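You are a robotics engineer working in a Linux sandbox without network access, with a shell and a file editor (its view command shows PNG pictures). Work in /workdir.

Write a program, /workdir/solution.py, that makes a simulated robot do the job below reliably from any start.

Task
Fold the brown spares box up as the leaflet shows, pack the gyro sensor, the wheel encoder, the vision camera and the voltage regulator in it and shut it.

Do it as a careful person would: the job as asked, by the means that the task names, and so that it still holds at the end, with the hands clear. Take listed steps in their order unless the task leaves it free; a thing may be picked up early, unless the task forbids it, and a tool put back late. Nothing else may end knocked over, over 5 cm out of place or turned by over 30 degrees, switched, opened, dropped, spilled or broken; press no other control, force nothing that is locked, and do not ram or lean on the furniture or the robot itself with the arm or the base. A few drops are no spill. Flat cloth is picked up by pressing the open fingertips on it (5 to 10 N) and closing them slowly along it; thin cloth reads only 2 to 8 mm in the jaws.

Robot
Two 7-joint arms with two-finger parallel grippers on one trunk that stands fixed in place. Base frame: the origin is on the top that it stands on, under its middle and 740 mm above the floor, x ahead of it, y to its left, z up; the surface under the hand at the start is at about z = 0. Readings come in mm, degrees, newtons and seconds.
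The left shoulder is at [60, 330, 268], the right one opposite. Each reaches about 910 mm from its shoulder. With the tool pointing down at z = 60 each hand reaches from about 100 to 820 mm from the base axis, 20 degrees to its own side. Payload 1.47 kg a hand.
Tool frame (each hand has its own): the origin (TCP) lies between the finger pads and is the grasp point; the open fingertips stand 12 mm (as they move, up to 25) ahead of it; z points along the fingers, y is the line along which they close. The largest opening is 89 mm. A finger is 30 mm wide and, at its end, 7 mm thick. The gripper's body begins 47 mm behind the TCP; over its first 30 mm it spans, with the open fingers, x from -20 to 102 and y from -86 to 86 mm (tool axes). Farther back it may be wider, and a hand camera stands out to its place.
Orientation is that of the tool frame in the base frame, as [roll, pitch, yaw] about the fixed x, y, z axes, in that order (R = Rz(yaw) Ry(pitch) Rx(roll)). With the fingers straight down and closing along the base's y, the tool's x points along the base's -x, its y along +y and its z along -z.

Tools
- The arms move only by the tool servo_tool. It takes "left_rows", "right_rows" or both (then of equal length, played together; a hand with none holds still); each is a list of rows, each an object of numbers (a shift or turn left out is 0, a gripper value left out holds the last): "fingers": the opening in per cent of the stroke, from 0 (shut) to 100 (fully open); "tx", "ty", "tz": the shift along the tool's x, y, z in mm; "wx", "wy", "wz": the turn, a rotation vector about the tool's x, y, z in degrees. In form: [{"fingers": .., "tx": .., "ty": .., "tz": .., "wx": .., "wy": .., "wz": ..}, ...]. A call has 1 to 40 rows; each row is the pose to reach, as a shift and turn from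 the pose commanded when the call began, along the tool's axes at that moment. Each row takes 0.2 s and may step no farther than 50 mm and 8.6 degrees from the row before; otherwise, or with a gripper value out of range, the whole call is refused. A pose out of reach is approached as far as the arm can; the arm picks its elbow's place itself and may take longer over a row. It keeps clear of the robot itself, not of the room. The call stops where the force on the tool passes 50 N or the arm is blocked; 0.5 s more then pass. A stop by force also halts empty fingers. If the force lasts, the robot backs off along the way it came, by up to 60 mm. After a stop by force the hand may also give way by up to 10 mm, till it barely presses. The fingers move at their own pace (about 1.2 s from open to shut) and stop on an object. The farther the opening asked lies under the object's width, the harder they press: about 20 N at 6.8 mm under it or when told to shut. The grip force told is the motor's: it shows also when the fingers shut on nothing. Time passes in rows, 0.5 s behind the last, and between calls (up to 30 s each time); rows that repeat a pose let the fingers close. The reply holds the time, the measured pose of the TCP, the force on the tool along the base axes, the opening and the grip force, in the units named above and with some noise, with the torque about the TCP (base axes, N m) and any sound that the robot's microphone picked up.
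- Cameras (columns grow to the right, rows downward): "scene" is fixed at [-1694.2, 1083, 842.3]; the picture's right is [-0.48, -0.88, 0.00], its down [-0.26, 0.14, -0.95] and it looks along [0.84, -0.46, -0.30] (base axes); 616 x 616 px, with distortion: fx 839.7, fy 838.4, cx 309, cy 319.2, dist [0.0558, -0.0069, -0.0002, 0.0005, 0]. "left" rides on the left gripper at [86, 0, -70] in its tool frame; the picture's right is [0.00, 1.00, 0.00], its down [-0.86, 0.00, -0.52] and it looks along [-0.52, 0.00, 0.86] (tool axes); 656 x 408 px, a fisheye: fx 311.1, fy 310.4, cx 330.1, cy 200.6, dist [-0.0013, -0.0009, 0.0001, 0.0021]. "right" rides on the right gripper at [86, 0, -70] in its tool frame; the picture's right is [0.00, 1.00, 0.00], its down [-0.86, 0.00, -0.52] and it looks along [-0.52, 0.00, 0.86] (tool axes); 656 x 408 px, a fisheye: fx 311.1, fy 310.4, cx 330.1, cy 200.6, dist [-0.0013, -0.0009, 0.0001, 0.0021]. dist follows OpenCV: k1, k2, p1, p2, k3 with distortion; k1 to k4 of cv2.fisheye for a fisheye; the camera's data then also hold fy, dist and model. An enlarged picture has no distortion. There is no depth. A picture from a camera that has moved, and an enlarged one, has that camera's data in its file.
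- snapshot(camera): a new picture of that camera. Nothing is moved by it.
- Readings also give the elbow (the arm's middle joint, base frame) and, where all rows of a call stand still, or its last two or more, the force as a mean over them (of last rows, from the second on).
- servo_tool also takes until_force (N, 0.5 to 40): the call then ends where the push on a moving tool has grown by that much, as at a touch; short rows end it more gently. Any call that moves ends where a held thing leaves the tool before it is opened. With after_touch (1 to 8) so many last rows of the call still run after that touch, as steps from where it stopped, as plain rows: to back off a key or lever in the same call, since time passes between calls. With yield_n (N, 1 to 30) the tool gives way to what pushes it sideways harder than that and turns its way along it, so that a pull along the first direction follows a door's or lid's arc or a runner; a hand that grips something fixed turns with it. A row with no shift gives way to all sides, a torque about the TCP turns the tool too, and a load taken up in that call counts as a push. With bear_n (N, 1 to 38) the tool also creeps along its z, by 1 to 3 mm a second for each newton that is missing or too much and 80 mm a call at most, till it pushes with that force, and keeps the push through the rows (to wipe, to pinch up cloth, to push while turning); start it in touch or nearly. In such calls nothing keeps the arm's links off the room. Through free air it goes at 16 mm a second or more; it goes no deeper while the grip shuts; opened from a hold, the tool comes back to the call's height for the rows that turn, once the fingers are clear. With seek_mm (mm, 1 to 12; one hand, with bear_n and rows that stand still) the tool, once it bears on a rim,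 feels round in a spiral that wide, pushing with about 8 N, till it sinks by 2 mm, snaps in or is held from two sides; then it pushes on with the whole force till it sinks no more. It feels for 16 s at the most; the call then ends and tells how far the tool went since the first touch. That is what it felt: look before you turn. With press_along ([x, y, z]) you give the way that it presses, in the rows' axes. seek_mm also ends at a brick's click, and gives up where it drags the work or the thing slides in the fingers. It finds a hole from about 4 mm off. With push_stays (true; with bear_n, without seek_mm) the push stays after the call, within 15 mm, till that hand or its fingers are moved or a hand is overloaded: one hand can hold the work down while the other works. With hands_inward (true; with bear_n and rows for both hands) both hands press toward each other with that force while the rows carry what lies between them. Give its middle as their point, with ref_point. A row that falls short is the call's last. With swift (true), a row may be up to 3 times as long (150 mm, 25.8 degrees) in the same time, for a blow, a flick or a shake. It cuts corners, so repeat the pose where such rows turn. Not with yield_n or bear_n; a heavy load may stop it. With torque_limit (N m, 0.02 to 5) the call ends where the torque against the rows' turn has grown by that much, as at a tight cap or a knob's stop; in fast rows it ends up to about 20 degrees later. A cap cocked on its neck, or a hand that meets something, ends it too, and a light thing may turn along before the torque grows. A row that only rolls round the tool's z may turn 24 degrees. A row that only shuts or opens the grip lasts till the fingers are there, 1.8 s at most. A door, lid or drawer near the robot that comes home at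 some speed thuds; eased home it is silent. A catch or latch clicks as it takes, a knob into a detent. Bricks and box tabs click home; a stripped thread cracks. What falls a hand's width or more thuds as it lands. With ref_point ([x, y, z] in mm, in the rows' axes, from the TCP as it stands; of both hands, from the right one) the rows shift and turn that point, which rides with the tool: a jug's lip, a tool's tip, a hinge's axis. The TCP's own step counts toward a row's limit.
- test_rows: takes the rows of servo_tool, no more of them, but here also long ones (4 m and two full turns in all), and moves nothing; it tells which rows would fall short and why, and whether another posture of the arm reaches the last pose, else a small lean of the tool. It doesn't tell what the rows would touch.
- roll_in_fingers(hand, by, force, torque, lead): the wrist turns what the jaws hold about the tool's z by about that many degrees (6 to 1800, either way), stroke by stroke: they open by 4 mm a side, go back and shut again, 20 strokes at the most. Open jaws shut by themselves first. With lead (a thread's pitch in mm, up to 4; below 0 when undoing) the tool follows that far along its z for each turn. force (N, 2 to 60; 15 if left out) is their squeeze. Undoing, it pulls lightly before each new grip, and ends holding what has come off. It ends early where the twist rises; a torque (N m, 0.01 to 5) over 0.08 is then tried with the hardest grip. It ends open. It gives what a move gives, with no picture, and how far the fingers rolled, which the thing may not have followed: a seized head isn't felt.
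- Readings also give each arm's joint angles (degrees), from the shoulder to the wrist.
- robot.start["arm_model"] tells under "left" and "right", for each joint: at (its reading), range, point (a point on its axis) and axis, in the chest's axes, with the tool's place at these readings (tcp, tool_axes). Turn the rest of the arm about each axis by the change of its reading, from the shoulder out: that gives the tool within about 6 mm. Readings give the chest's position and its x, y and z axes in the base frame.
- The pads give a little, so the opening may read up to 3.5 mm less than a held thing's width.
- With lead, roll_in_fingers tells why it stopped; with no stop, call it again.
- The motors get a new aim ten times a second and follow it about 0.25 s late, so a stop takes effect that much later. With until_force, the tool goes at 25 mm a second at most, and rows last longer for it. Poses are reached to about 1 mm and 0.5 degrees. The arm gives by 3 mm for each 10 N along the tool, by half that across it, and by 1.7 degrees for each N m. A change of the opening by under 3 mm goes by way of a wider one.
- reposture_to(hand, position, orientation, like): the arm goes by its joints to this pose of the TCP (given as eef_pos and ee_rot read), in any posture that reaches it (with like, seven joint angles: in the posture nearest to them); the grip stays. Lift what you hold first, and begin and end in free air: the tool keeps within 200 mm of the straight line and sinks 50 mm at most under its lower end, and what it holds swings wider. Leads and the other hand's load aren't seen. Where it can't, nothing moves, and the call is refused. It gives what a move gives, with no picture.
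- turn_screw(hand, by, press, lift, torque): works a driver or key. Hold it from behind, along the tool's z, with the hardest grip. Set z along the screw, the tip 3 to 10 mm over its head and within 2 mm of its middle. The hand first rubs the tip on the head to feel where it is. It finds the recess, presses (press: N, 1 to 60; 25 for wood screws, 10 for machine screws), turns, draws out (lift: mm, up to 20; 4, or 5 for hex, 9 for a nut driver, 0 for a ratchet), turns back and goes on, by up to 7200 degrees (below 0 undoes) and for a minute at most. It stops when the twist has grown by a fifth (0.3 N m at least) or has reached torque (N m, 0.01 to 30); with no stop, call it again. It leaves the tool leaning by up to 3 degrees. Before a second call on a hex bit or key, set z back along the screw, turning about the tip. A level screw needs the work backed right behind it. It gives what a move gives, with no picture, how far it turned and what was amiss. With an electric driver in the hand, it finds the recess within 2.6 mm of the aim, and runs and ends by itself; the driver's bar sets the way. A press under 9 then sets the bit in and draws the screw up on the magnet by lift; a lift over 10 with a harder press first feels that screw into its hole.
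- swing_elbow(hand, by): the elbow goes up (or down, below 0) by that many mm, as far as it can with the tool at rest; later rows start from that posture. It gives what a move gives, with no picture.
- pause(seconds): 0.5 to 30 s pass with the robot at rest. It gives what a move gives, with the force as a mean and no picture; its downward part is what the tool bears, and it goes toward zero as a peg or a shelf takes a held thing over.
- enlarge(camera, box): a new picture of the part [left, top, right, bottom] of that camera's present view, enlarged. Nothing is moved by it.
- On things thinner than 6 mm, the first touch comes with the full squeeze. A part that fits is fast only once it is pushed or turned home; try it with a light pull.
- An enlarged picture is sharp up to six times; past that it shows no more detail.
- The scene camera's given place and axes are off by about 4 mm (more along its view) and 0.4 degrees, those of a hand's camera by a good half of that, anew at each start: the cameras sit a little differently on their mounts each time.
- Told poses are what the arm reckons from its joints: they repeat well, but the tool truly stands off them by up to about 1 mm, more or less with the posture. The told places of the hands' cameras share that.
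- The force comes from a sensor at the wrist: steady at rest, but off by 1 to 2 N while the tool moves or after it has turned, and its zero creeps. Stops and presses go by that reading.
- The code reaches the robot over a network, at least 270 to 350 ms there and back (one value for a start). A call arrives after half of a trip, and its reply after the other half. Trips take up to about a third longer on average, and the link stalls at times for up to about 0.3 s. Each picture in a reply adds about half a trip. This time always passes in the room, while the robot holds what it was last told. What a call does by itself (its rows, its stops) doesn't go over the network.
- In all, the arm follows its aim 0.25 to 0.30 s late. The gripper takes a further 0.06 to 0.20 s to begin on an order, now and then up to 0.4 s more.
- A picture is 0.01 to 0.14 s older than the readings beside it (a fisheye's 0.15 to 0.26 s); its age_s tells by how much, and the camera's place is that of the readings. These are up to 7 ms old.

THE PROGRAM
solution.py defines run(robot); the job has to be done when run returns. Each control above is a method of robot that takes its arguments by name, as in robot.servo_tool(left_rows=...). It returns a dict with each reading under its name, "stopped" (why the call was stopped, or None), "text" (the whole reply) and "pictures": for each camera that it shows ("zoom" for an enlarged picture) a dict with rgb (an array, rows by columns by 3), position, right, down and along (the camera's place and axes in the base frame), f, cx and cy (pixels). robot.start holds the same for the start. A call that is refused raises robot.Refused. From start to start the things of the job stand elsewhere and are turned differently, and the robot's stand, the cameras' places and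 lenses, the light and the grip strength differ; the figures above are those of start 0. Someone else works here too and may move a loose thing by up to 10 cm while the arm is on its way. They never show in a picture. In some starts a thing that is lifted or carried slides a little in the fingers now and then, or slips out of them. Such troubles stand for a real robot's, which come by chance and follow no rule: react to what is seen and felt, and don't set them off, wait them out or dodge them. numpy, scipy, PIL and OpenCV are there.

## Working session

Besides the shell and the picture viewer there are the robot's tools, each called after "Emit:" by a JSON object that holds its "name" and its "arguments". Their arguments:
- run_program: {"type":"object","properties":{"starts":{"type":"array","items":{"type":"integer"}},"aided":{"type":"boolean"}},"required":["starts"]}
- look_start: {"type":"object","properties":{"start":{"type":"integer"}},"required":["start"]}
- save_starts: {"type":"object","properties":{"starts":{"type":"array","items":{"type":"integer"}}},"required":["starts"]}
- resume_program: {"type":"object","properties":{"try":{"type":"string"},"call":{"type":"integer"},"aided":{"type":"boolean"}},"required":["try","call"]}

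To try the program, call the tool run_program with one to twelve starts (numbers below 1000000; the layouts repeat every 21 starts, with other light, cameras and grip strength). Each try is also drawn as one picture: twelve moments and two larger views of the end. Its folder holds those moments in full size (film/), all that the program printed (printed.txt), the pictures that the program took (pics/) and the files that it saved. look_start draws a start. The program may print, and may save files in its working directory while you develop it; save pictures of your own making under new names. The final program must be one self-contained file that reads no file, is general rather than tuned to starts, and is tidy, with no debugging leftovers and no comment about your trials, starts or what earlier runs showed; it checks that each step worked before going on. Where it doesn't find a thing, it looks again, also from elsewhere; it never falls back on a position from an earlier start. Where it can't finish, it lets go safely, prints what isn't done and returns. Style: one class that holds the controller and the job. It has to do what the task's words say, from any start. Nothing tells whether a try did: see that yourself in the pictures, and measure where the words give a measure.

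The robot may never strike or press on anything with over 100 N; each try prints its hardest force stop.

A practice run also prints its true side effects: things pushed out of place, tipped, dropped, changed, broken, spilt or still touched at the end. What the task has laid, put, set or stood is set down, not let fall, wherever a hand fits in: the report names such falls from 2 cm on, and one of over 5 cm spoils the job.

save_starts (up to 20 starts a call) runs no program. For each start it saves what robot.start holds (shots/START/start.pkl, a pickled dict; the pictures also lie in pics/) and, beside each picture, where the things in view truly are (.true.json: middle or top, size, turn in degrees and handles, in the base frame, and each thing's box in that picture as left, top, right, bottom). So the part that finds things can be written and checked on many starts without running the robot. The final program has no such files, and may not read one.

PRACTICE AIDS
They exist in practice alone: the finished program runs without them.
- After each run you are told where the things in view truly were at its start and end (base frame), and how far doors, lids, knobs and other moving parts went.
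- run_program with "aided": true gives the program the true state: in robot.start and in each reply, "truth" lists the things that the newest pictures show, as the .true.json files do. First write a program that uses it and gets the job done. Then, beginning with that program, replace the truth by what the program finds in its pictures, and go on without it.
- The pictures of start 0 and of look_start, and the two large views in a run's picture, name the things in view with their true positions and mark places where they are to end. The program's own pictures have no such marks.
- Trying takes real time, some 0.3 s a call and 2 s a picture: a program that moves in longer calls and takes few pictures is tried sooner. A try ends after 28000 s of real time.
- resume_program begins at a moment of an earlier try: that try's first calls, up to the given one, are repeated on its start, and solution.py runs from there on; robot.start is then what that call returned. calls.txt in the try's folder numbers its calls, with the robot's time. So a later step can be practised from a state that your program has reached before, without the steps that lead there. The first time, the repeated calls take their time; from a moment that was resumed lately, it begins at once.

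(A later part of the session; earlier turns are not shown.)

Emit:
{"name": "run_program", "arguments": {"starts": [200,201,202,203,204,205,206,207,208,209]}}

```text
start 200: the program ran to its end; ended at 1114 s after 408 calls; force stops 0; side effects: none; picture: runs/085_start200/film.png
truly, at the start (base frame, mm): brown spares box middle [114.0, -157.0, 2.0], turned 6.0 degrees; gyro sensor middle [203.0, -462.0, 17.0], turned 80.0 degrees; brown spares box inside top [113.0, -155.0, 3.0], turned 6.0 degrees; wheel encoder middle [131.0, -493.0, 17.0], turned 87.0 degrees; vision camera middle [59.0, -462.0, 18.0], turned 94.0 degrees; voltage regulator middle [-13.0, -498.0, 17.0], turned 101.0 degrees; spares board middle [95.0, -480.0, 5.0], turned 90.0 degrees; brown spares box right side middle [228.0, -146.0, 2.0], turned to 0.0 degrees (shut 90.0, open 0.0); brown spares box right back ear middle [218.0, -41.0, 2.0], turned to 0.0 degrees (shut 90.0, open 0.0); brown spares box right front ear middle [238.0, -252.0, 2.0], turned to -0.0 degrees (shut 90.0, open 0.0); brown spares box right lid wing middle [198.0, 61.0, 2.0], turned to 0.0 degrees (shut 90.0, open 0.0)
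truly, at the end (base frame, mm): brown spares box middle [199.0, 5.0, 2.0], turned 0.0 degrees; brown spares box right back ear middle [265.0, 83.0, 25.0], turned to 89.4 degrees (shut 90.0, open 0.0); brown spares box wall top middle [198.0, -74.0, 49.0], turned to 86.9 degrees (shut 90.0, open 0.0); brown spares box back wall middle [200.0, 88.0, 25.0], turned to 87.3 degrees (shut 90.0, open 0.0); brown spares box front wall middle [198.0, -77.0, 25.0], turned to 89.4 degrees (shut 90.0, open 0.0); brown spares box inner wall middle [198.0, -70.0, 26.0], turned to 92.2 degrees (shut 90.0, open 0.0); spares board middle [95.0, -480.0, 5.0], turned 90.0 degrees; brown spares box lid flap middle [198.0, -65.0, 30.0], turned to 87.0 degrees (shut 90.0, open 0.0); brown spares box lid middle [199.0, 12.0, 49.0], turned to 92.6 degrees (shut 90.0, open 0.0); brown spares box right lid wing middle [286.0, 8.0, 31.0], turned to 88.4 degrees (shut 90.0, open 0.0); brown spares box right side middle [291.0, 4.0, 25.0], turned to 89.2 degrees (shut 90.0, open 0.0)
truly, parts that move: brown spares box right side turns from 90 (shut) to 0 (open) degrees: 0 at the start, 0 to 147.8 on the way, 89.2 at the end; brown spares box right back ear turns from 90 (shut) to 0 (open) degrees: 0 at the start, -31.9 to 166.6 on the way, 89.4 at the end; brown spares box right front ear turns from 90 (shut) to 0 (open) degrees: -0 at the start, -31.9 to 163.9 on the way, 89.6 at the end; brown spares box right lid wing turns from 90 (shut) to 0 (open) degrees: 0 at the start, 0 to 94.9 on the way, 88.4 at the end; brown spares box inner wall turns from 90 (shut) to 0 (open) degrees: 0 at the start, 0 to 108.1 on the way, 92.2 at the end; brown spares box wall top turns from 90 (shut) to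 0 (open) degrees: -0 at the start, -0 to 97.8 on the way, 86.9 at the end; brown spares box front wall turns from 90 (shut) to 0 (open) degrees: -0 at the start, -0 to 90.6 on the way, 89.4 at the end; brown spares box left front ear turns from 90 (shut) to 0 (open) degrees: -0 at the start, -29.1 to 165.2 on the way, 89.6 at the end
The box is folded, packed and shut.

start 201: the program ran to its end; ended at 1023 s after 392 calls; force stops 0; side effects: none; picture: runs/085_start201/film.png
truly, at the start (base frame, mm): brown spares box middle [110.0, -162.0, 2.0], turned 179.0 degrees; gyro sensor middle [-3.0, 162.0, 17.0], turned -100.0 degrees; brown spares box inside top [110.0, -164.0, 3.0], turned 179.0 degrees; wheel encoder middle [69.0, 192.0, 17.0], turned -93.0 degrees; vision camera middle [141.0, 162.0, 18.0], turned -86.0 degrees; voltage regulator middle [213.0, 198.0, 17.0], turned -79.0 degrees; leaflet middle [457.0, -196.0, 133.0], turned -86.0 degrees; brown spares box left front ear middle [227.0, -57.0, 2.0], turned to -0.0 degrees (shut 90.0, open 0.0); brown spares box left side middle [225.0, -164.0, 2.0], turned to 0.0 degrees (shut 90.0, open 0.0)
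truly, at the end (base frame, mm): brown spares box middle [199.0, -5.0, 2.0], turned -179.0 degrees; gyro sensor middle [237.0, -41.0, 11.0], turned -89.0 degrees; wheel encoder middle [160.0, -45.0, 11.0], turned -92.0 degrees; vision camera middle [237.0, 21.0, 12.0], turned -89.0 degrees; voltage regulator middle [159.0, 24.0, 11.0], turned 91.0 degrees; leaflet middle [457.0, -196.0, 133.0], turned -86.0 degrees; brown spares box left back ear middle [265.0, -83.0, 25.0], turned to 89.4 degrees (shut 90.0, open 0.0); brown spares box wall top middle [198.0, 73.0, 49.0], turned to 87.0 degrees (shut 90.0, open 0.0); brown spares box left front ear middle [260.0, 74.0, 25.0], turned to 89.6 degrees (shut 90.0, open 0.0); brown spares box back wall middle [200.0, -88.0, 25.0], turned to 87.3 degrees (shut 90.0, open 0.0); spares board middle [105.0, 180.0, 5.0], turned -90.0 degrees; brown spares box front wall middle [198.0, 76.0, 25.0], turned to 89.4 degrees (shut 90.0, open 0.0); brown spares box inner wall middle [198.0, 69.0, 26.0], turned to 92.1 degrees (shut 90.0, open 0.0); brown spares box lid flap middle [198.0, 65.0, 29.0], turned to 86.7 degrees (shut 90.0, open 0.0); brown spares box right back ear middle [135.0, -85.0, 25.0], turned to 89.4 degrees (shut 90.0, open 0.0); brown spares box lid middle [199.0, -13.0, 48.0], turned to 92.9 degrees (shut 90.0, open 0.0)
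truly, parts that move: brown spares box left front ear turns from 90 (shut) to 0 (open) degrees: -0 at the start, -32.3 to 165.2 on the way, 89.6 at the end; brown spares box left side turns from 90 (shut) to 0 (open) degrees: 0 at the start, 0 to 147.8 on the way, 89.2 at the end; brown spares box left lid wing turns from 90 (shut) to 0 (open) degrees: 0 at the start, 0 to 95 on the way, 88.3 at the end; brown spares box left back ear turns from 90 (shut) to 0 (open) degrees: 0 at the start, -32.3 to 167 on the way, 89.4 at the end; brown spares box lid turns from 90 (shut) to 0 (open) degrees: 0 at the start, -2 to 92.9 on the way, 92.9 at the end; brown spares box back wall turns from 90 (shut) to 0 (open) degrees: -0 at the start, -0.2 to 90.2 on the way, 87.3 at the end; brown spares box lid flap turns from 90 (shut) to 0 (open) degrees: 0 at the start, -26.3 to 118.1 on the way, 86.7 at the end; brown spares box right lid wing turns from 90 (shut) to 0 (open) degrees: 0 at the start, -0.1 to 95.2 on the way, 88.2 at the end
The box is folded, packed and shut.

start 202: the program ran to its end; ended at 1074 s after 398 calls; force stops 0; side effects: none; picture: runs/085_start202/film.png
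truly, at the start (base frame, mm): brown spares box middle [52.0, -155.0, 2.0], turned -173.0 degrees; gyro sensor middle [-3.0, 162.0, 17.0], turned -100.0 degrees; wheel encoder middle [69.0, 192.0, 17.0], turned -93.0 degrees; vision camera middle [141.0, 162.0, 18.0], turned -86.0 degrees; voltage regulator middle [213.0, 198.0, 17.0], turned -79.0 degrees; leaflet middle [458.0, -80.0, 133.0], turned -83.0 degrees; brown spares box left front ear middle [154.0, -35.0, 2.0], turned to -0.0 degrees (shut 90.0, open 0.0); brown spares box left side middle [166.0, -141.0, 2.0], turned to 0.0 degrees (shut 90.0, open 0.0); spares board middle [105.0, 180.0, 5.0], turned -90.0 degrees; brown spares box left back ear middle [178.0, -245.0, 2.0], turned to 0.0 degrees (shut 90.0, open 0.0)
truly, at the end (base frame, mm): brown spares box middle [199.0, -5.0, 2.0], turned -179.0 degrees; gyro sensor middle [239.0, -40.0, 11.0], turned -89.0 degrees; wheel encoder middle [160.0, -46.0, 11.0], turned -87.0 degrees; vision camera middle [238.0, 23.0, 12.0], turned -89.0 degrees; voltage regulator middle [159.0, 20.0, 11.0], turned 91.0 degrees; leaflet middle [458.0, -80.0, 133.0], turned -83.0 degrees; brown spares box left back ear middle [265.0, -83.0, 25.0], turned to 89.4 degrees (shut 90.0, open 0.0); brown spares box wall top middle [198.0, 73.0, 49.0], turned to 84.4 degrees (shut 90.0, open 0.0); brown spares box left front ear middle [261.0, 74.0, 25.0], turned to 89.6 degrees (shut 90.0, open 0.0); brown spares box back wall middle [200.0, -88.0, 25.0], turned to 87.3 degrees (shut 90.0, open 0.0); spares board middle [105.0, 180.0, 5.0], turned -90.0 degrees; brown spares box front wall middle [198.0, 77.0, 25.0], turned to 89.4 degrees (shut 90.0, open 0.0);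 brown spares box inner wall middle [198.0, 70.0, 26.0], turned to 94.7 degrees (shut 90.0, open 0.0); brown spares box lid flap middle [198.0, 65.0, 30.0], turned to 87.1 degrees (shut 90.0, open 0.0); brown spares box right back ear middle [134.0, -84.0, 25.0], turned to 89.4 degrees (shut 90.0, open 0.0); brown spares box lid middle [199.0, -12.0, 49.0], turned to 92.5 degrees (shut 90.0, open 0.0)
truly, parts that move: brown spares box left front ear turns from 90 (shut) to 0 (open) degrees: -0 at the start, -31.5 to 164.2 on the way, 89.6 at the end; brown spares box left side turns from 90 (shut) to 0 (open) degrees: 0 at the start, 0 to 147.8 on the way, 89.1 at the end; brown spares box left back ear turns from 90 (shut) to 0 (open) degrees: 0 at the start, -31.5 to 166.5 on the way, 89.4 at the end; brown spares box left lid wing turns from 90 (shut) to 0 (open) degrees: 0 at the start, 0 to 95.2 on the way, 88.5 at the end; brown spares box lid turns from 90 (shut) to 0 (open) degrees: 0 at the start, -2.3 to 92.5 on the way, 92.5 at the end; brown spares box lid flap turns from 90 (shut) to 0 (open) degrees: 0 at the start, -26.5 to 118.3 on the way, 87.1 at the end; brown spares box back wall turns from 90 (shut) to 0 (open) degrees: -0 at the start, -0.2 to 89.2 on the way, 87.3 at the end; brown spares box right lid wing turns from 90 (shut) to 0 (open) degrees: 0 at the start, 0 to 95.3 on the way, 88.2 at the end
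The box is folded, packed and shut.

start 203: the program ran to its end; ended at 1025 s after 389 calls; force stops 0; side effects: none; picture: runs/085_start203/film.png
truly, at the start (base frame, mm): brown spares box middle [78.0, -153.0, 2.0], turned -171.0 degrees; gyro sensor middle [-3.0, 162.0, 17.0], turned -100.0 degrees; brown spares box inside top [78.0, -154.0, 3.0], turned -171.0 degrees; wheel encoder middle [69.0, 192.0, 17.0], turned -93.0 degrees; vision camera middle [141.0, 162.0, 18.0], turned -86.0 degrees; voltage regulator middle [213.0, 198.0, 17.0], turned -79.0 degrees; leaflet middle [478.0, -93.0, 133.0], turned -81.0 degrees; brown spares box left front ear middle [175.0, -29.0, 2.0], turned to -0.0 degrees (shut 90.0, open 0.0); brown spares box left side middle [192.0, -135.0, 2.0], turned to 0.0 degrees (shut 90.0, open 0.0); spares board middle [105.0, 180.0, 5.0], turned -90.0 degrees
truly, at the end (base frame, mm): brown spares box middle [199.0, -6.0, 2.0], turned -179.0 degrees; gyro sensor middle [238.0, -41.0, 11.0], turned -89.0 degrees; wheel encoder middle [160.0, -45.0, 11.0], turned -93.0 degrees; vision camera middle [238.0, 22.0, 12.0], turned -89.0 degrees; voltage regulator middle [160.0, 21.0, 11.0], turned 91.0 degrees; leaflet middle [478.0, -93.0, 133.0], turned -81.0 degrees; brown spares box left back ear middle [265.0, -83.0, 25.0], turned to 89.4 degrees (shut 90.0, open 0.0); brown spares box wall top middle [198.0, 73.0, 49.0], turned to 85.6 degrees (shut 90.0, open 0.0); brown spares box left front ear middle [261.0, 73.0, 25.0], turned to 89.6 degrees (shut 90.0, open 0.0); brown spares box back wall middle [200.0, -88.0, 25.0], turned to 87.3 degrees (shut 90.0, open 0.0); spares board middle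 [105.0, 180.0, 5.0], turned -90.0 degrees; brown spares box front wall middle [198.0, 76.0, 25.0], turned to 89.4 degrees (shut 90.0, open 0.0); brown spares box inner wall middle [198.0, 69.0, 26.0], turned to 93.5 degrees (shut 90.0, open 0.0); brown spares box right back ear middle [135.0, -85.0, 25.0], turned to 89.4 degrees (shut 90.0, open 0.0); brown spares box lid middle [199.0, -13.0, 49.0], turned to 92.7 degrees (shut 90.0, open 0.0); brown spares box left lid wing middle [287.0, -9.0, 30.0], turned to 88.7 degrees (shut 90.0, open 0.0)
truly, parts that move: brown spares box left front ear turns from 90 (shut) to 0 (open) degrees: -0 at the start, -33.5 to 164.4 on the way, 89.6 at the end; brown spares box left side turns from 90 (shut) to 0 (open) degrees: 0 at the start, 0 to 148.1 on the way, 89.2 at the end; brown spares box left lid wing turns from 90 (shut) to 0 (open) degrees: 0 at the start, -0.3 to 94 on the way, 88.7 at the end; brown spares box left back ear turns from 90 (shut) to 0 (open) degrees: 0 at the start, -33.5 to 162.4 on the way, 89.4 at the end; brown spares box lid turns from 90 (shut) to 0 (open) degrees: 0 at the start, -2.1 to 92.7 on the way, 92.7 at the end; brown spares box lid flap turns from 90 (shut) to 0 (open) degrees: 0 at the start, -26.7 to 117.8 on the way, 86.9 at the end; brown spares box back wall turns from 90 (shut) to 0 (open) degrees: -0 at the start, -0.1 to 89.6 on the way, 87.3 at the end; brown spares box right lid wing turns from 90 (shut) to 0 (open) degrees: 0 at the start, 0 to 95.8 on the way, 88 at the end
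The box is folded, packed and shut.

start 204: the program ran to its end; ended at 1069 s after 391 calls; force stops 0; side effects: none; picture: runs/085_start204/film.png
truly, at the start (base frame, mm): brown spares box middle [133.0, -161.0, 2.0], turned -179.0 degrees; gyro sensor middle [-3.0, 162.0, 17.0], turned -100.0 degrees; brown spares box inside top [133.0, -163.0, 3.0], turned -179.0 degrees; wheel encoder middle [69.0, 192.0, 17.0], turned -93.0 degrees; vision camera middle [141.0, 162.0, 18.0], turned -86.0 degrees; voltage regulator middle [213.0, 198.0, 17.0], turned -79.0 degrees; leaflet middle [487.0, -117.0, 133.0], turned -99.0 degrees; brown spares box left front ear middle [246.0, -52.0, 2.0], turned to -0.0 degrees (shut 90.0, open 0.0); brown spares box left side middle [248.0, -159.0, 2.0], turned to 0.0 degrees (shut 90.0, open 0.0); brown spares box wall top middle [131.0, -29.0, 2.0], turned to -0.0 degrees (shut 90.0, open 0.0); brown spares box front wall middle [131.0, -56.0, 2.0], turned to -0.0 degrees (shut 90.0, open 0.0); brown spares box inner wall middle [130.0, -2.0, 2.0], turned to 0.0 degrees (shut 90.0, open 0.0); brown spares box left back ear middle [250.0, -264.0, 2.0], turned to 0.0 degrees (shut 90.0, open 0.0); spares board middle [105.0, 180.0, 5.0], turned -90.0 degrees; brown spares box back wall middle [135.0, -266.0, 2.0], turned to -0.0 degrees (shut 90.0, open 0.0)
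truly, at the end (base frame, mm): brown spares box middle [199.0, -5.0, 2.0], turned -179.0 degrees; gyro sensor middle [237.0, -40.0, 11.0], turned -89.0 degrees; wheel encoder middle [159.0, -44.0, 11.0], turned -92.0 degrees; vision camera middle [237.0, 23.0, 12.0], turned -89.0 degrees; voltage regulator middle [159.0, 22.0, 11.0], turned 91.0 degrees; leaflet middle [487.0, -117.0, 133.0], turned -99.0 degrees; brown spares box left back ear middle [265.0, -83.0, 25.0], turned to 89.4 degrees (shut 90.0, open 0.0); brown spares box wall top middle [198.0, 73.0, 49.0], turned to 85.5 degrees (shut 90.0, open 0.0); brown spares box left front ear middle [261.0, 74.0, 25.0], turned to 89.6 degrees (shut 90.0, open 0.0); brown spares box back wall middle [200.0, -88.0, 25.0], turned to 87.3 degrees (shut 90.0, open 0.0); spares board middle [105.0, 180.0, 5.0], turned -90.0 degrees; brown spares box front wall middle [198.0, 76.0, 25.0], turned to 89.4 degrees (shut 90.0, open 0.0); brown spares box inner wall middle [198.0, 69.0, 26.0], turned to 93.6 degrees (shut 90.0, open 0.0); brown spares box lid flap middle [198.0, 65.0, 30.0], turned to 87.0 degrees (shut 90.0, open 0.0); brown spares box right back ear middle [135.0, -85.0, 25.0], turned to 89.4 degrees (shut 90.0, open 0.0); brown spares box lid middle [199.0, -13.0, 49.0], turned to 92.6 degrees (shut 90.0, open 0.0)
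truly, parts that move: brown spares box left front ear turns from 90 (shut) to 0 (open) degrees: -0 at the start, -33.6 to 165 on the way, 89.6 at the end; brown spares box left side turns from 90 (shut) to 0 (open) degrees: 0 at the start, 0 to 148.1 on the way, 89.2 at the end; brown spares box wall top turns from 90 (shut) to 0 (open) degrees: -0 at the start, -0 to 97.9 on the way, 85.5 at the end; brown spares box front wall turns from 90 (shut) to 0 (open) degrees: -0 at the start, -0 to 90.6 on the way, 89.4 at the end; brown spares box inner wall turns from 90 (shut) to 0 (open) degrees: 0 at the start, 0 to 107.5 on the way, 93.6 at the end; brown spares box left back ear turns from 90 (shut) to 0 (open) degrees: 0 at the start, -33.5 to 166.7 on the way, 89.4 at the end; brown spares box back wall turns from 90 (shut) to 0 (open) degrees: -0 at the start, -0.3 to 90.3 on the way, 87.3 at the end; brown spares box left lid wing turns from 90 (shut) to 0 (open) degrees: 0 at the start, -0.2 to 95.4 on the way, 88.3 at the end
The box is folded, packed and shut.

start 205: the program ran to its end; ended at 1020 s after 388 calls; force stops 0; side effects: none; picture: runs/085_start205/film.png
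truly, at the start (base frame, mm): brown spares box middle [165.0, -144.0, 2.0], turned -167.0 degrees; brown spares box inside top [165.0, -145.0, 3.0], turned -167.0 degrees; wheel encoder middle [119.0, 193.0, 17.0], turned -93.0 degrees; vision camera middle [191.0, 162.0, 18.0], turned -86.0 degrees; voltage regulator middle [263.0, 198.0, 17.0], turned -79.0 degrees; leaflet middle [527.0, -123.0, 133.0], turned -82.0 degrees; brown spares box left front ear middle [253.0, -13.0, 2.0], turned to -0.0 degrees (shut 90.0, open 0.0); brown spares box left side middle [277.0, -118.0, 2.0], turned to 0.0 degrees (shut 90.0, open 0.0); brown spares box left back ear middle [301.0, -220.0, 2.0], turned to 0.0 degrees (shut 90.0, open 0.0)
truly, at the end (base frame, mm): brown spares box middle [199.0, -5.0, 2.0], turned -180.0 degrees; gyro sensor middle [236.0, -39.0, 11.0], turned -90.0 degrees; wheel encoder middle [161.0, -43.0, 11.0], turned -88.0 degrees; vision camera middle [237.0, 25.0, 12.0], turned 90.0 degrees; voltage regulator middle [160.0, 24.0, 11.0], turned 90.0 degrees; spares board middle [155.0, 180.0, 5.0], turned -90.0 degrees; leaflet middle [527.0, -123.0, 133.0], turned -82.0 degrees; brown spares box left back ear middle [265.0, -83.0, 25.0], turned to 89.4 degrees (shut 90.0, open 0.0); brown spares box wall top middle [198.0, 74.0, 49.0], turned to 86.0 degrees (shut 90.0, open 0.0); brown spares box left front ear middle [261.0, 74.0, 25.0], turned to 89.6 degrees (shut 90.0, open 0.0); brown spares box back wall middle [199.0, -87.0, 25.0], turned to 87.3 degrees (shut 90.0, open 0.0); brown spares box front wall middle [198.0, 77.0, 25.0], turned to 89.4 degrees (shut 90.0, open 0.0); brown spares box inner wall middle [198.0, 70.0,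 26.0], turned to 93.1 degrees (shut 90.0, open 0.0); brown spares box right back ear middle [134.0, -84.0, 25.0], turned to 89.4 degrees (shut 90.0, open 0.0); brown spares box lid middle [199.0, -12.0, 49.0], turned to 92.7 degrees (shut 90.0, open 0.0); brown spares box left lid wing middle [286.0, -8.0, 30.0], turned to 88.2 degrees (shut 90.0, open 0.0)
truly, parts that move: brown spares box left front ear turns from 90 (shut) to 0 (open) degrees: -0 at the start, -33.7 to 163.5 on the way, 89.6 at the end; brown spares box left side turns from 90 (shut) to 0 (open) degrees: 0 at the start, 0 to 148.3 on the way, 89.2 at the end; brown spares box left back ear turns from 90 (shut) to 0 (open) degrees: 0 at the start, -33.6 to 166.7 on the way, 89.4 at the end; brown spares box left lid wing turns from 90 (shut) to 0 (open) degrees: 0 at the start, 0 to 95.1 on the way, 88.2 at the end; brown spares box lid turns from 90 (shut) to 0 (open) degrees: 0 at the start, -2.3 to 92.7 on the way, 92.7 at the end; brown spares box lid flap turns from 90 (shut) to 0 (open) degrees: 0 at the start, -28 to 117.4 on the way, 86.9 at the end; brown spares box back wall turns from 90 (shut) to 0 (open) degrees: -0 at the start, -0.2 to 88.3 on the way, 87.3 at the end; brown spares box right lid wing turns from 90 (shut) to 0 (open) degrees: 0 at the start, 0 to 95 on the way, 88.4 at the end
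The box is folded, packed and shut.

start 206: the program ran to its end; ended at 1047 s after 391 calls; force stops 0; side effects: none; picture: runs/085_start206/film.png
truly, at the start (base frame, mm): brown spares box middle [126.0, -167.0, 2.0], turned 178.0 degrees; gyro sensor middle [-3.0, 162.0, 17.0], turned -100.0 degrees; brown spares box inside top [126.0, -169.0, 3.0], turned 178.0 degrees; wheel encoder middle [69.0, 192.0, 17.0], turned -93.0 degrees; vision camera middle [141.0, 162.0, 18.0], turned -86.0 degrees; voltage regulator middle [213.0, 198.0, 17.0], turned -79.0 degrees; leaflet middle [453.0, -88.0, 133.0], turned -96.0 degrees; brown spares box left front ear middle [245.0, -64.0, 2.0], turned to -0.0 degrees (shut 90.0, open 0.0); brown spares box left side middle [241.0, -172.0, 2.0], turned to 0.0 degrees (shut 90.0, open 0.0); brown spares box wall top middle [131.0, -35.0, 2.0], turned to -0.0 degrees (shut 90.0, open 0.0); brown spares box front wall middle [130.0, -62.0, 2.0], turned to -0.0 degrees (shut 90.0, open 0.0); brown spares box inner wall middle [132.0, -9.0, 2.0], turned to 0.0 degrees (shut 90.0, open 0.0); brown spares box left back ear middle [236.0, -276.0, 2.0], turned to 0.0 degrees (shut 90.0, open 0.0)
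truly, at the end (base frame, mm): brown spares box middle [197.0, -4.0, 2.0], turned 180.0 degrees; gyro sensor middle [236.0, -39.0, 11.0], turned -90.0 degrees; brown spares box inside top [197.0, -6.0, 3.0], turned 180.0 degrees; wheel encoder middle [157.0, -44.0, 11.0], turned -93.0 degrees; vision camera middle [235.0, 23.0, 12.0], turned -90.0 degrees; voltage regulator middle [159.0, 26.0, 11.0], turned 90.0 degrees; leaflet middle [457.0, -87.0, 133.0], turned -95.0 degrees; brown spares box left back ear middle [262.0, -83.0, 25.0], turned to 89.4 degrees (shut 90.0, open 0.0); brown spares box wall top middle [197.0, 74.0, 49.0], turned to 86.2 degrees (shut 90.0, open 0.0); brown spares box left front ear middle [260.0, 74.0, 25.0], turned to 89.6 degrees (shut 90.0, open 0.0); brown spares box back wall middle [197.0, -87.0, 25.0], turned to 87.3 degrees (shut 90.0, open 0.0); spares board middle [105.0, 180.0, 5.0], turned -90.0 degrees; brown spares box front wall middle [197.0, 78.0, 25.0], turned to 89.4 degrees (shut 90.0, open 0.0); brown spares box inner wall middle [197.0, 70.0, 26.0], turned to 92.9 degrees (shut 90.0, open 0.0); brown spares box lid flap middle [197.0, 66.0, 30.0], turned to 87.0 degrees (shut 90.0, open 0.0); brown spares box right back ear middle [132.0, -83.0, 25.0], turned to 89.4 degrees (shut 90.0, open 0.0)
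truly, parts that move: brown spares box left front ear turns from 90 (shut) to 0 (open) degrees: -0 at the start, -31.5 to 164.3 on the way, 89.6 at the end; brown spares box left side turns from 90 (shut) to 0 (open) degrees: 0 at the start, 0 to 147.7 on the way, 89.2 at the end; brown spares box wall top turns from 90 (shut) to 0 (open) degrees: -0 at the start, -0 to 98 on the way, 86.2 at the end; brown spares box front wall turns from 90 (shut) to 0 (open) degrees: -0 at the start, -0 to 90.6 on the way, 89.4 at the end; brown spares box inner wall turns from 90 (shut) to 0 (open) degrees: 0 at the start, 0 to 109.1 on the way, 92.9 at the end; brown spares box left back ear turns from 90 (shut) to 0 (open) degrees: 0 at the start, -31.4 to 166.2 on the way, 89.4 at the end; brown spares box left lid wing turns from 90 (shut) to 0 (open) degrees: 0 at the start, -0.2 to 94.9 on the way, 88.8 at the end; brown spares box lid turns from 90 (shut) to 0 (open) degrees: 0 at the start, -2 to 92.5 on the way, 92.5 at the end
The box is folded, packed and shut.

start 207: the program ran to its end; ended at 1076 s after 400 calls; force stops 0; side effects: none; picture: runs/085_start207/film.png
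truly, at the start (base frame, mm): brown spares box middle [163.0, -158.0, 2.0], turned 179.0 degrees; gyro sensor middle [-3.0, 162.0, 17.0], turned -100.0 degrees; brown spares box inside top [163.0, -159.0, 3.0], turned 179.0 degrees; wheel encoder middle [69.0, 192.0, 17.0], turned -93.0 degrees; vision camera middle [141.0, 162.0, 18.0], turned -86.0 degrees; voltage regulator middle [213.0, 198.0, 17.0], turned -79.0 degrees; brown spares box left front ear middle [280.0, -53.0, 2.0], turned to -0.0 degrees (shut 90.0, open 0.0); leaflet middle [453.0, -194.0, 133.0], turned -91.0 degrees; brown spares box inner wall middle [166.0, 1.0, 2.0], turned to 0.0 degrees (shut 90.0, open 0.0); brown spares box wall top middle [166.0, -26.0, 2.0], turned to -0.0 degrees (shut 90.0, open 0.0); brown spares box left side middle [278.0, -160.0, 2.0], turned to 0.0 degrees (shut 90.0, open 0.0); brown spares box front wall middle [165.0, -52.0, 2.0], turned to -0.0 degrees (shut 90.0, open 0.0); spares board middle [105.0, 180.0, 5.0], turned -90.0 degrees
truly, at the end (base frame, mm): brown spares box middle [199.0, -5.0, 2.0], turned -179.0 degrees; gyro sensor middle [237.0, -39.0, 11.0], turned -89.0 degrees; wheel encoder middle [158.0, -44.0, 11.0], turned -92.0 degrees; vision camera middle [238.0, 24.0, 12.0], turned -89.0 degrees; voltage regulator middle [159.0, 23.0, 11.0], turned 91.0 degrees; leaflet middle [453.0, -194.0, 133.0], turned -91.0 degrees; brown spares box left back ear middle [265.0, -83.0, 25.0], turned to 89.4 degrees (shut 90.0, open 0.0); brown spares box wall top middle [198.0, 73.0, 49.0], turned to 87.0 degrees (shut 90.0, open 0.0); brown spares box left front ear middle [261.0, 74.0, 25.0], turned to 89.6 degrees (shut 90.0, open 0.0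); brown spares box back wall middle [200.0, -88.0, 25.0], turned to 87.3 degrees (shut 90.0, open 0.0); spares board middle [105.0, 180.0, 5.0], turned -90.0 degrees; brown spares box front wall middle [198.0, 77.0, 25.0], turned to 89.4 degrees (shut 90.0, open 0.0); brown spares box inner wall middle [198.0, 69.0, 26.0], turned to 92.2 degrees (shut 90.0, open 0.0); brown spares box right back ear middle [134.0, -84.0, 25.0], turned to 89.4 degrees (shut 90.0, open 0.0); brown spares box lid middle [199.0, -12.0, 49.0], turned to 92.6 degrees (shut 90.0, open 0.0); brown spares box left lid wing middle [287.0, -9.0, 31.0], turned to 88.2 degrees (shut 90.0, open 0.0)
truly, parts that move: brown spares box left front ear turns from 90 (shut) to 0 (open) degrees: -0 at the start, -32.4 to 163.4 on the way, 89.6 at the end; brown spares box inner wall turns from 90 (shut) to 0 (open) degrees: 0 at the start, 0 to 109 on the way, 92.2 at the end; brown spares box wall top turns from 90 (shut) to 0 (open) degrees: -0 at the start, -0 to 97.7 on the way, 87 at the end; brown spares box left side turns from 90 (shut) to 0 (open) degrees: 0 at the start, 0 to 148 on the way, 89.2 at the end; brown spares box front wall turns from 90 (shut) to 0 (open) degrees: -0 at the start, -0 to 90.6 on the way, 89.4 at the end; brown spares box left lid wing turns from 90 (shut) to 0 (open) degrees: 0 at the start, 0 to 95.5 on the way, 88.2 at the end; brown spares box left back ear turns from 90 (shut) to 0 (open) degrees: 0 at the start, -32.3 to 166.8 on the way, 89.4 at the end; brown spares box lid turns from 90 (shut) to 0 (open) degrees: 0 at the start, -2.4 to 92.6 on the way, 92.6 at the end
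The box is folded, packed and shut.

start 208: the program ran to its end; ended at 1067 s after 387 calls; force stops 0; side effects: none; picture: runs/085_start208/film.png
truly, at the start (base frame, mm): brown spares box middle [137.0, -151.0, 2.0], turned -171.0 degrees; gyro sensor middle [-3.0, 162.0, 17.0], turned -100.0 degrees; wheel encoder middle [69.0, 192.0, 17.0], turned -93.0 degrees; vision camera middle [141.0, 162.0, 18.0], turned -86.0 degrees; voltage regulator middle [213.0, 198.0, 17.0], turned -79.0 degrees; leaflet middle [471.0, -118.0, 133.0], turned -88.0 degrees; brown spares box left front ear middle [233.0, -27.0, 2.0], turned to -0.0 degrees (shut 90.0, open 0.0); brown spares box left side middle [250.0, -133.0, 2.0], turned to 0.0 degrees (shut 90.0, open 0.0); brown spares box left back ear middle [267.0, -236.0, 2.0], turned to 0.0 degrees (shut 90.0, open 0.0); brown spares box front wall middle [120.0, -47.0, 2.0], turned to -0.0 degrees (shut 90.0, open 0.0); brown spares box wall top middle [116.0, -20.0, 2.0], turned to -0.0 degrees (shut 90.0, open 0.0); brown spares box inner wall middle [111.0, 6.0, 2.0], turned to 0.0 degrees (shut 90.0, open 0.0); spares board middle [105.0, 180.0, 5.0], turned -90.0 degrees
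truly, at the end (base frame, mm): brown spares box middle [200.0, -5.0, 2.0], turned -179.0 degrees; gyro sensor middle [239.0, -38.0, 11.0], turned -89.0 degrees; wheel encoder middle [160.0, -44.0, 11.0], turned -92.0 degrees; vision camera middle [239.0, 24.0, 12.0], turned -88.0 degrees; voltage regulator middle [160.0, 21.0, 11.0], turned 91.0 degrees; leaflet middle [471.0, -118.0, 133.0], turned -88.0 degrees; brown spares box left back ear middle [267.0, -82.0, 25.0], turned to 89.4 degrees (shut 90.0, open 0.0); brown spares box wall top middle [199.0, 73.0, 49.0], turned to 86.4 degrees (shut 90.0, open 0.0); brown spares box back wall middle [202.0, -88.0, 25.0], turned to 87.3 degrees (shut 90.0, open 0.0); spares board middle [105.0, 180.0, 5.0], turned -90.0 degrees; brown spares box front wall middle [199.0, 77.0, 25.0], turned to 89.4 degrees (shut 90.0, open 0.0); brown spares box inner wall middle [199.0, 70.0, 26.0], turned to 92.7 degrees (shut 90.0, open 0.0); brown spares box lid flap middle [199.0, 65.0, 30.0], turned to 87.0 degrees (shut 90.0, open 0.0); brown spares box right back ear middle [136.0, -85.0, 25.0], turned to 89.4 degrees (shut 90.0, open 0.0); brown spares box lid middle [200.0, -12.0, 49.0], turned to 92.5 degrees (shut 90.0, open 0.0); brown spares box left lid wing middle [288.0, -7.0, 31.0], turned to 88.6 degrees (shut 90.0, open 0.0)
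truly, parts that move: brown spares box left front ear turns from 90 (shut) to 0 (open) degrees: -0 at the start, -29.8 to 164.4 on the way, 89.6 at the end; brown spares box left side turns from 90 (shut) to 0 (open) degrees: 0 at the start, 0 to 147.4 on the way, 89.2 at the end; brown spares box left back ear turns from 90 (shut) to 0 (open) degrees: 0 at the start, -29.8 to 167.4 on the way, 89.4 at the end; brown spares box front wall turns from 90 (shut) to 0 (open) degrees: -0 at the start, -0 to 90.6 on the way, 89.4 at the end; brown spares box wall top turns from 90 (shut) to 0 (open) degrees: -0 at the start, -0 to 97 on the way, 86.4 at the end; brown spares box inner wall turns from 90 (shut) to 0 (open) degrees: 0 at the start, 0 to 107 on the way, 92.7 at the end; brown spares box left lid wing turns from 90 (shut) to 0 (open) degrees: 0 at the start, 0 to 94.7 on the way, 88.6 at the end; brown spares box lid turns from 90 (shut) to 0 (open) degrees: 0 at the start, -2.3 to 92.5 on the way, 92.5 at the end
The box is folded, packed and shut.

start 209: the program ran to its end; ended at 1055 s after 390 calls; force stops 0; side effects: none; picture: runs/085_start209/film.png
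truly, at the start (base frame, mm): brown spares box middle [112.0, -167.0, 2.0], turned -178.0 degrees; gyro sensor middle [-3.0, 162.0, 17.0], turned -100.0 degrees; vision camera middle [141.0, 162.0, 18.0], turned -86.0 degrees; voltage regulator middle [213.0, 198.0, 17.0], turned -79.0 degrees; leaflet middle [451.0, -182.0, 133.0], turned -94.0 degrees; brown spares box left front ear middle [222.0, -55.0, 2.0], turned to -0.0 degrees (shut 90.0, open 0.0); brown spares box left side middle [227.0, -162.0, 2.0], turned to 0.0 degrees (shut 90.0, open 0.0); brown spares box left back ear middle [231.0, -267.0, 2.0], turned to 0.0 degrees (shut 90.0, open 0.0); spares board middle [105.0, 180.0, 5.0], turned -90.0 degrees; brown spares box front wall middle [108.0, -62.0, 2.0], turned to -0.0 degrees (shut 90.0, open 0.0); brown spares box wall top middle [106.0, -35.0, 2.0], turned to -0.0 degrees (shut 90.0, open 0.0); brown spares box inner wall middle [105.0, -9.0, 2.0], turned to 0.0 degrees (shut 90.0, open 0.0)
truly, at the end (base frame, mm): brown spares box middle [198.0, -6.0, 2.0], turned -179.0 degrees; gyro sensor middle [238.0, -40.0, 11.0], turned -89.0 degrees; wheel encoder middle [159.0, -44.0, 11.0], turned -92.0 degrees; vision camera middle [237.0, 25.0, 12.0], turned -89.0 degrees; voltage regulator middle [160.0, 20.0, 11.0], turned 91.0 degrees; leaflet middle [453.0, -182.0, 133.0], turned -94.0 degrees; brown spares box left back ear middle [265.0, -83.0, 25.0], turned to 89.4 degrees (shut 90.0, open 0.0); brown spares box wall top middle [197.0, 73.0, 49.0], turned to 87.9 degrees (shut 90.0, open 0.0); brown spares box left front ear middle [260.0, 74.0, 25.0], turned to 89.6 degrees (shut 90.0, open 0.0); brown spares box back wall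 middle [200.0, -89.0, 25.0], turned to 87.3 degrees (shut 90.0, open 0.0); spares board middle [105.0, 180.0, 5.0], turned -90.0 degrees; brown spares box front wall middle [197.0, 76.0, 25.0], turned to 89.4 degrees (shut 90.0, open 0.0); brown spares box inner wall middle [197.0, 69.0, 26.0], turned to 91.2 degrees (shut 90.0, open 0.0); brown spares box right back ear middle [134.0, -85.0, 25.0], turned to 89.4 degrees (shut 90.0, open 0.0); brown spares box lid middle [199.0, -13.0, 49.0], turned to 92.6 degrees (shut 90.0, open 0.0); brown spares box left lid wing middle [286.0, -9.0, 31.0], turned to 89.2 degrees (shut 90.0, open 0.0)
truly, parts that move: brown spares box left front ear turns from 90 (shut) to 0 (open) degrees: -0 at the start, -32.6 to 164 on the way, 89.6 at the end; brown spares box left side turns from 90 (shut) to 0 (open) degrees: 0 at the start, 0 to 147.9 on the way, 89.3 at the end; brown spares box left back ear turns from 90 (shut) to 0 (open) degrees: 0 at the start, -32.5 to 166.7 on the way, 89.4 at the end; brown spares box front wall turns from 90 (shut) to 0 (open) degrees: -0 at the start, -0 to 90.7 on the way, 89.4 at the end; brown spares box wall top turns from 90 (shut) to 0 (open) degrees: -0 at the start, -0 to 98 on the way, 87.9 at the end; brown spares box inner wall turns from 90 (shut) to 0 (open) degrees: 0 at the start, 0 to 108.9 on the way, 91.2 at the end; brown spares box left lid wing turns from 90 (shut) to 0 (open) degrees: 0 at the start, 0 to 94.6 on the way, 89.2 at the end; brown spares box lid turns from 90 (shut) to 0 (open) degrees: 0 at the start, -2.3 to 92.6 on the way, 92.6 at the end
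The box is folded, packed and shut.
```

View /workdir/runs/085_start200/film.png

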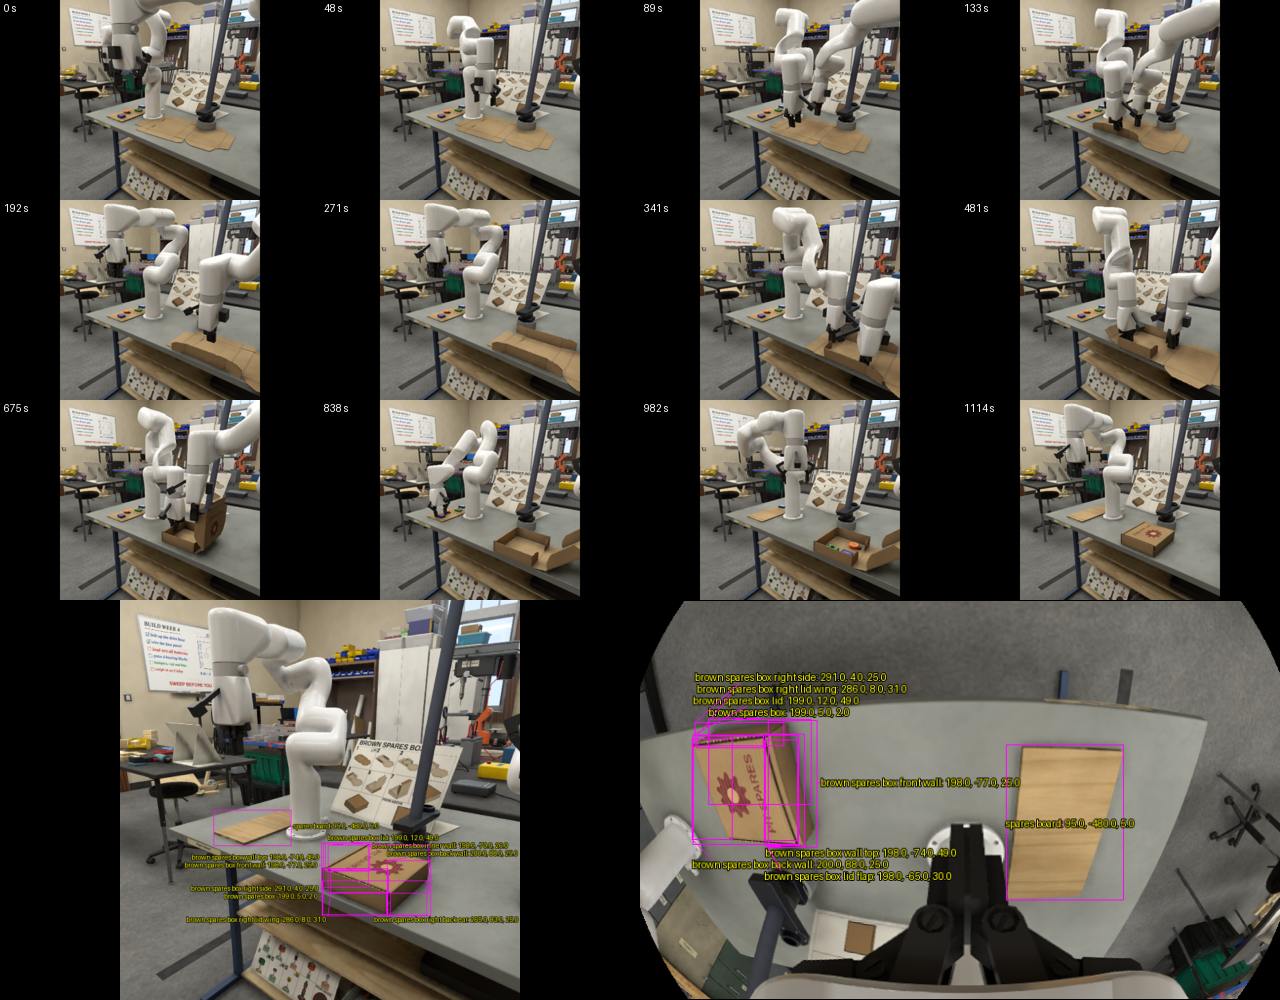

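```bash
cd /workdir; cp dev/prog.py dev/prog_085.py; ls runs/085_start200; ls runs/085_start200/pics | grep png | tail -12; cat runs/085_start200/printed.txt; tail -5 runs/085_start200/calls.txt
```

```text
calls.txt
film
film.png
pics
printed.txt
solution.py
391_right.png
398_right.png
400_right.png
402_right.png
405_right.png
408_right.png
416_right.png
422_right.png
429_right.png
432_right.png
456_left.png
461_left.png
The box is folded, packed and shut.
404 1105.3 s servo_tool
405 1107.4 s servo_tool
406 1107.8 s snapshot
407 1110.3 s servo_tool
408 1113.4 s servo_tool
```

View /workdir/runs/085_start200/pics/429_right.png

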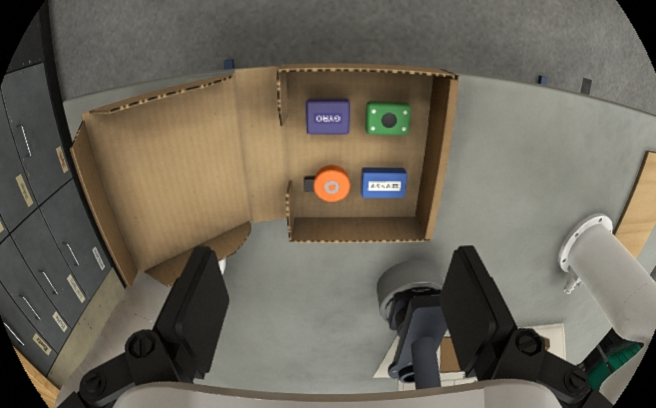

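```bash
cd /workdir; ls pics | head -30; ls runs/*/pics/*zoom*.png | head
```

```text
runs/003_start1/pics/001_zoom.png
runs/003_start1/pics/002_zoom.png
runs/003_start1/pics/003_zoom.png
runs/003_start1/pics/004_zoom.png
runs/004_start8/pics/003_zoom.png
runs/004_start8/pics/004_zoom.png
runs/004_start8/pics/005_zoom.png
runs/004_start8/pics/007_zoom.png
runs/004_start8/pics/009_zoom.png
runs/004_start8/pics/012_zoom.png
```

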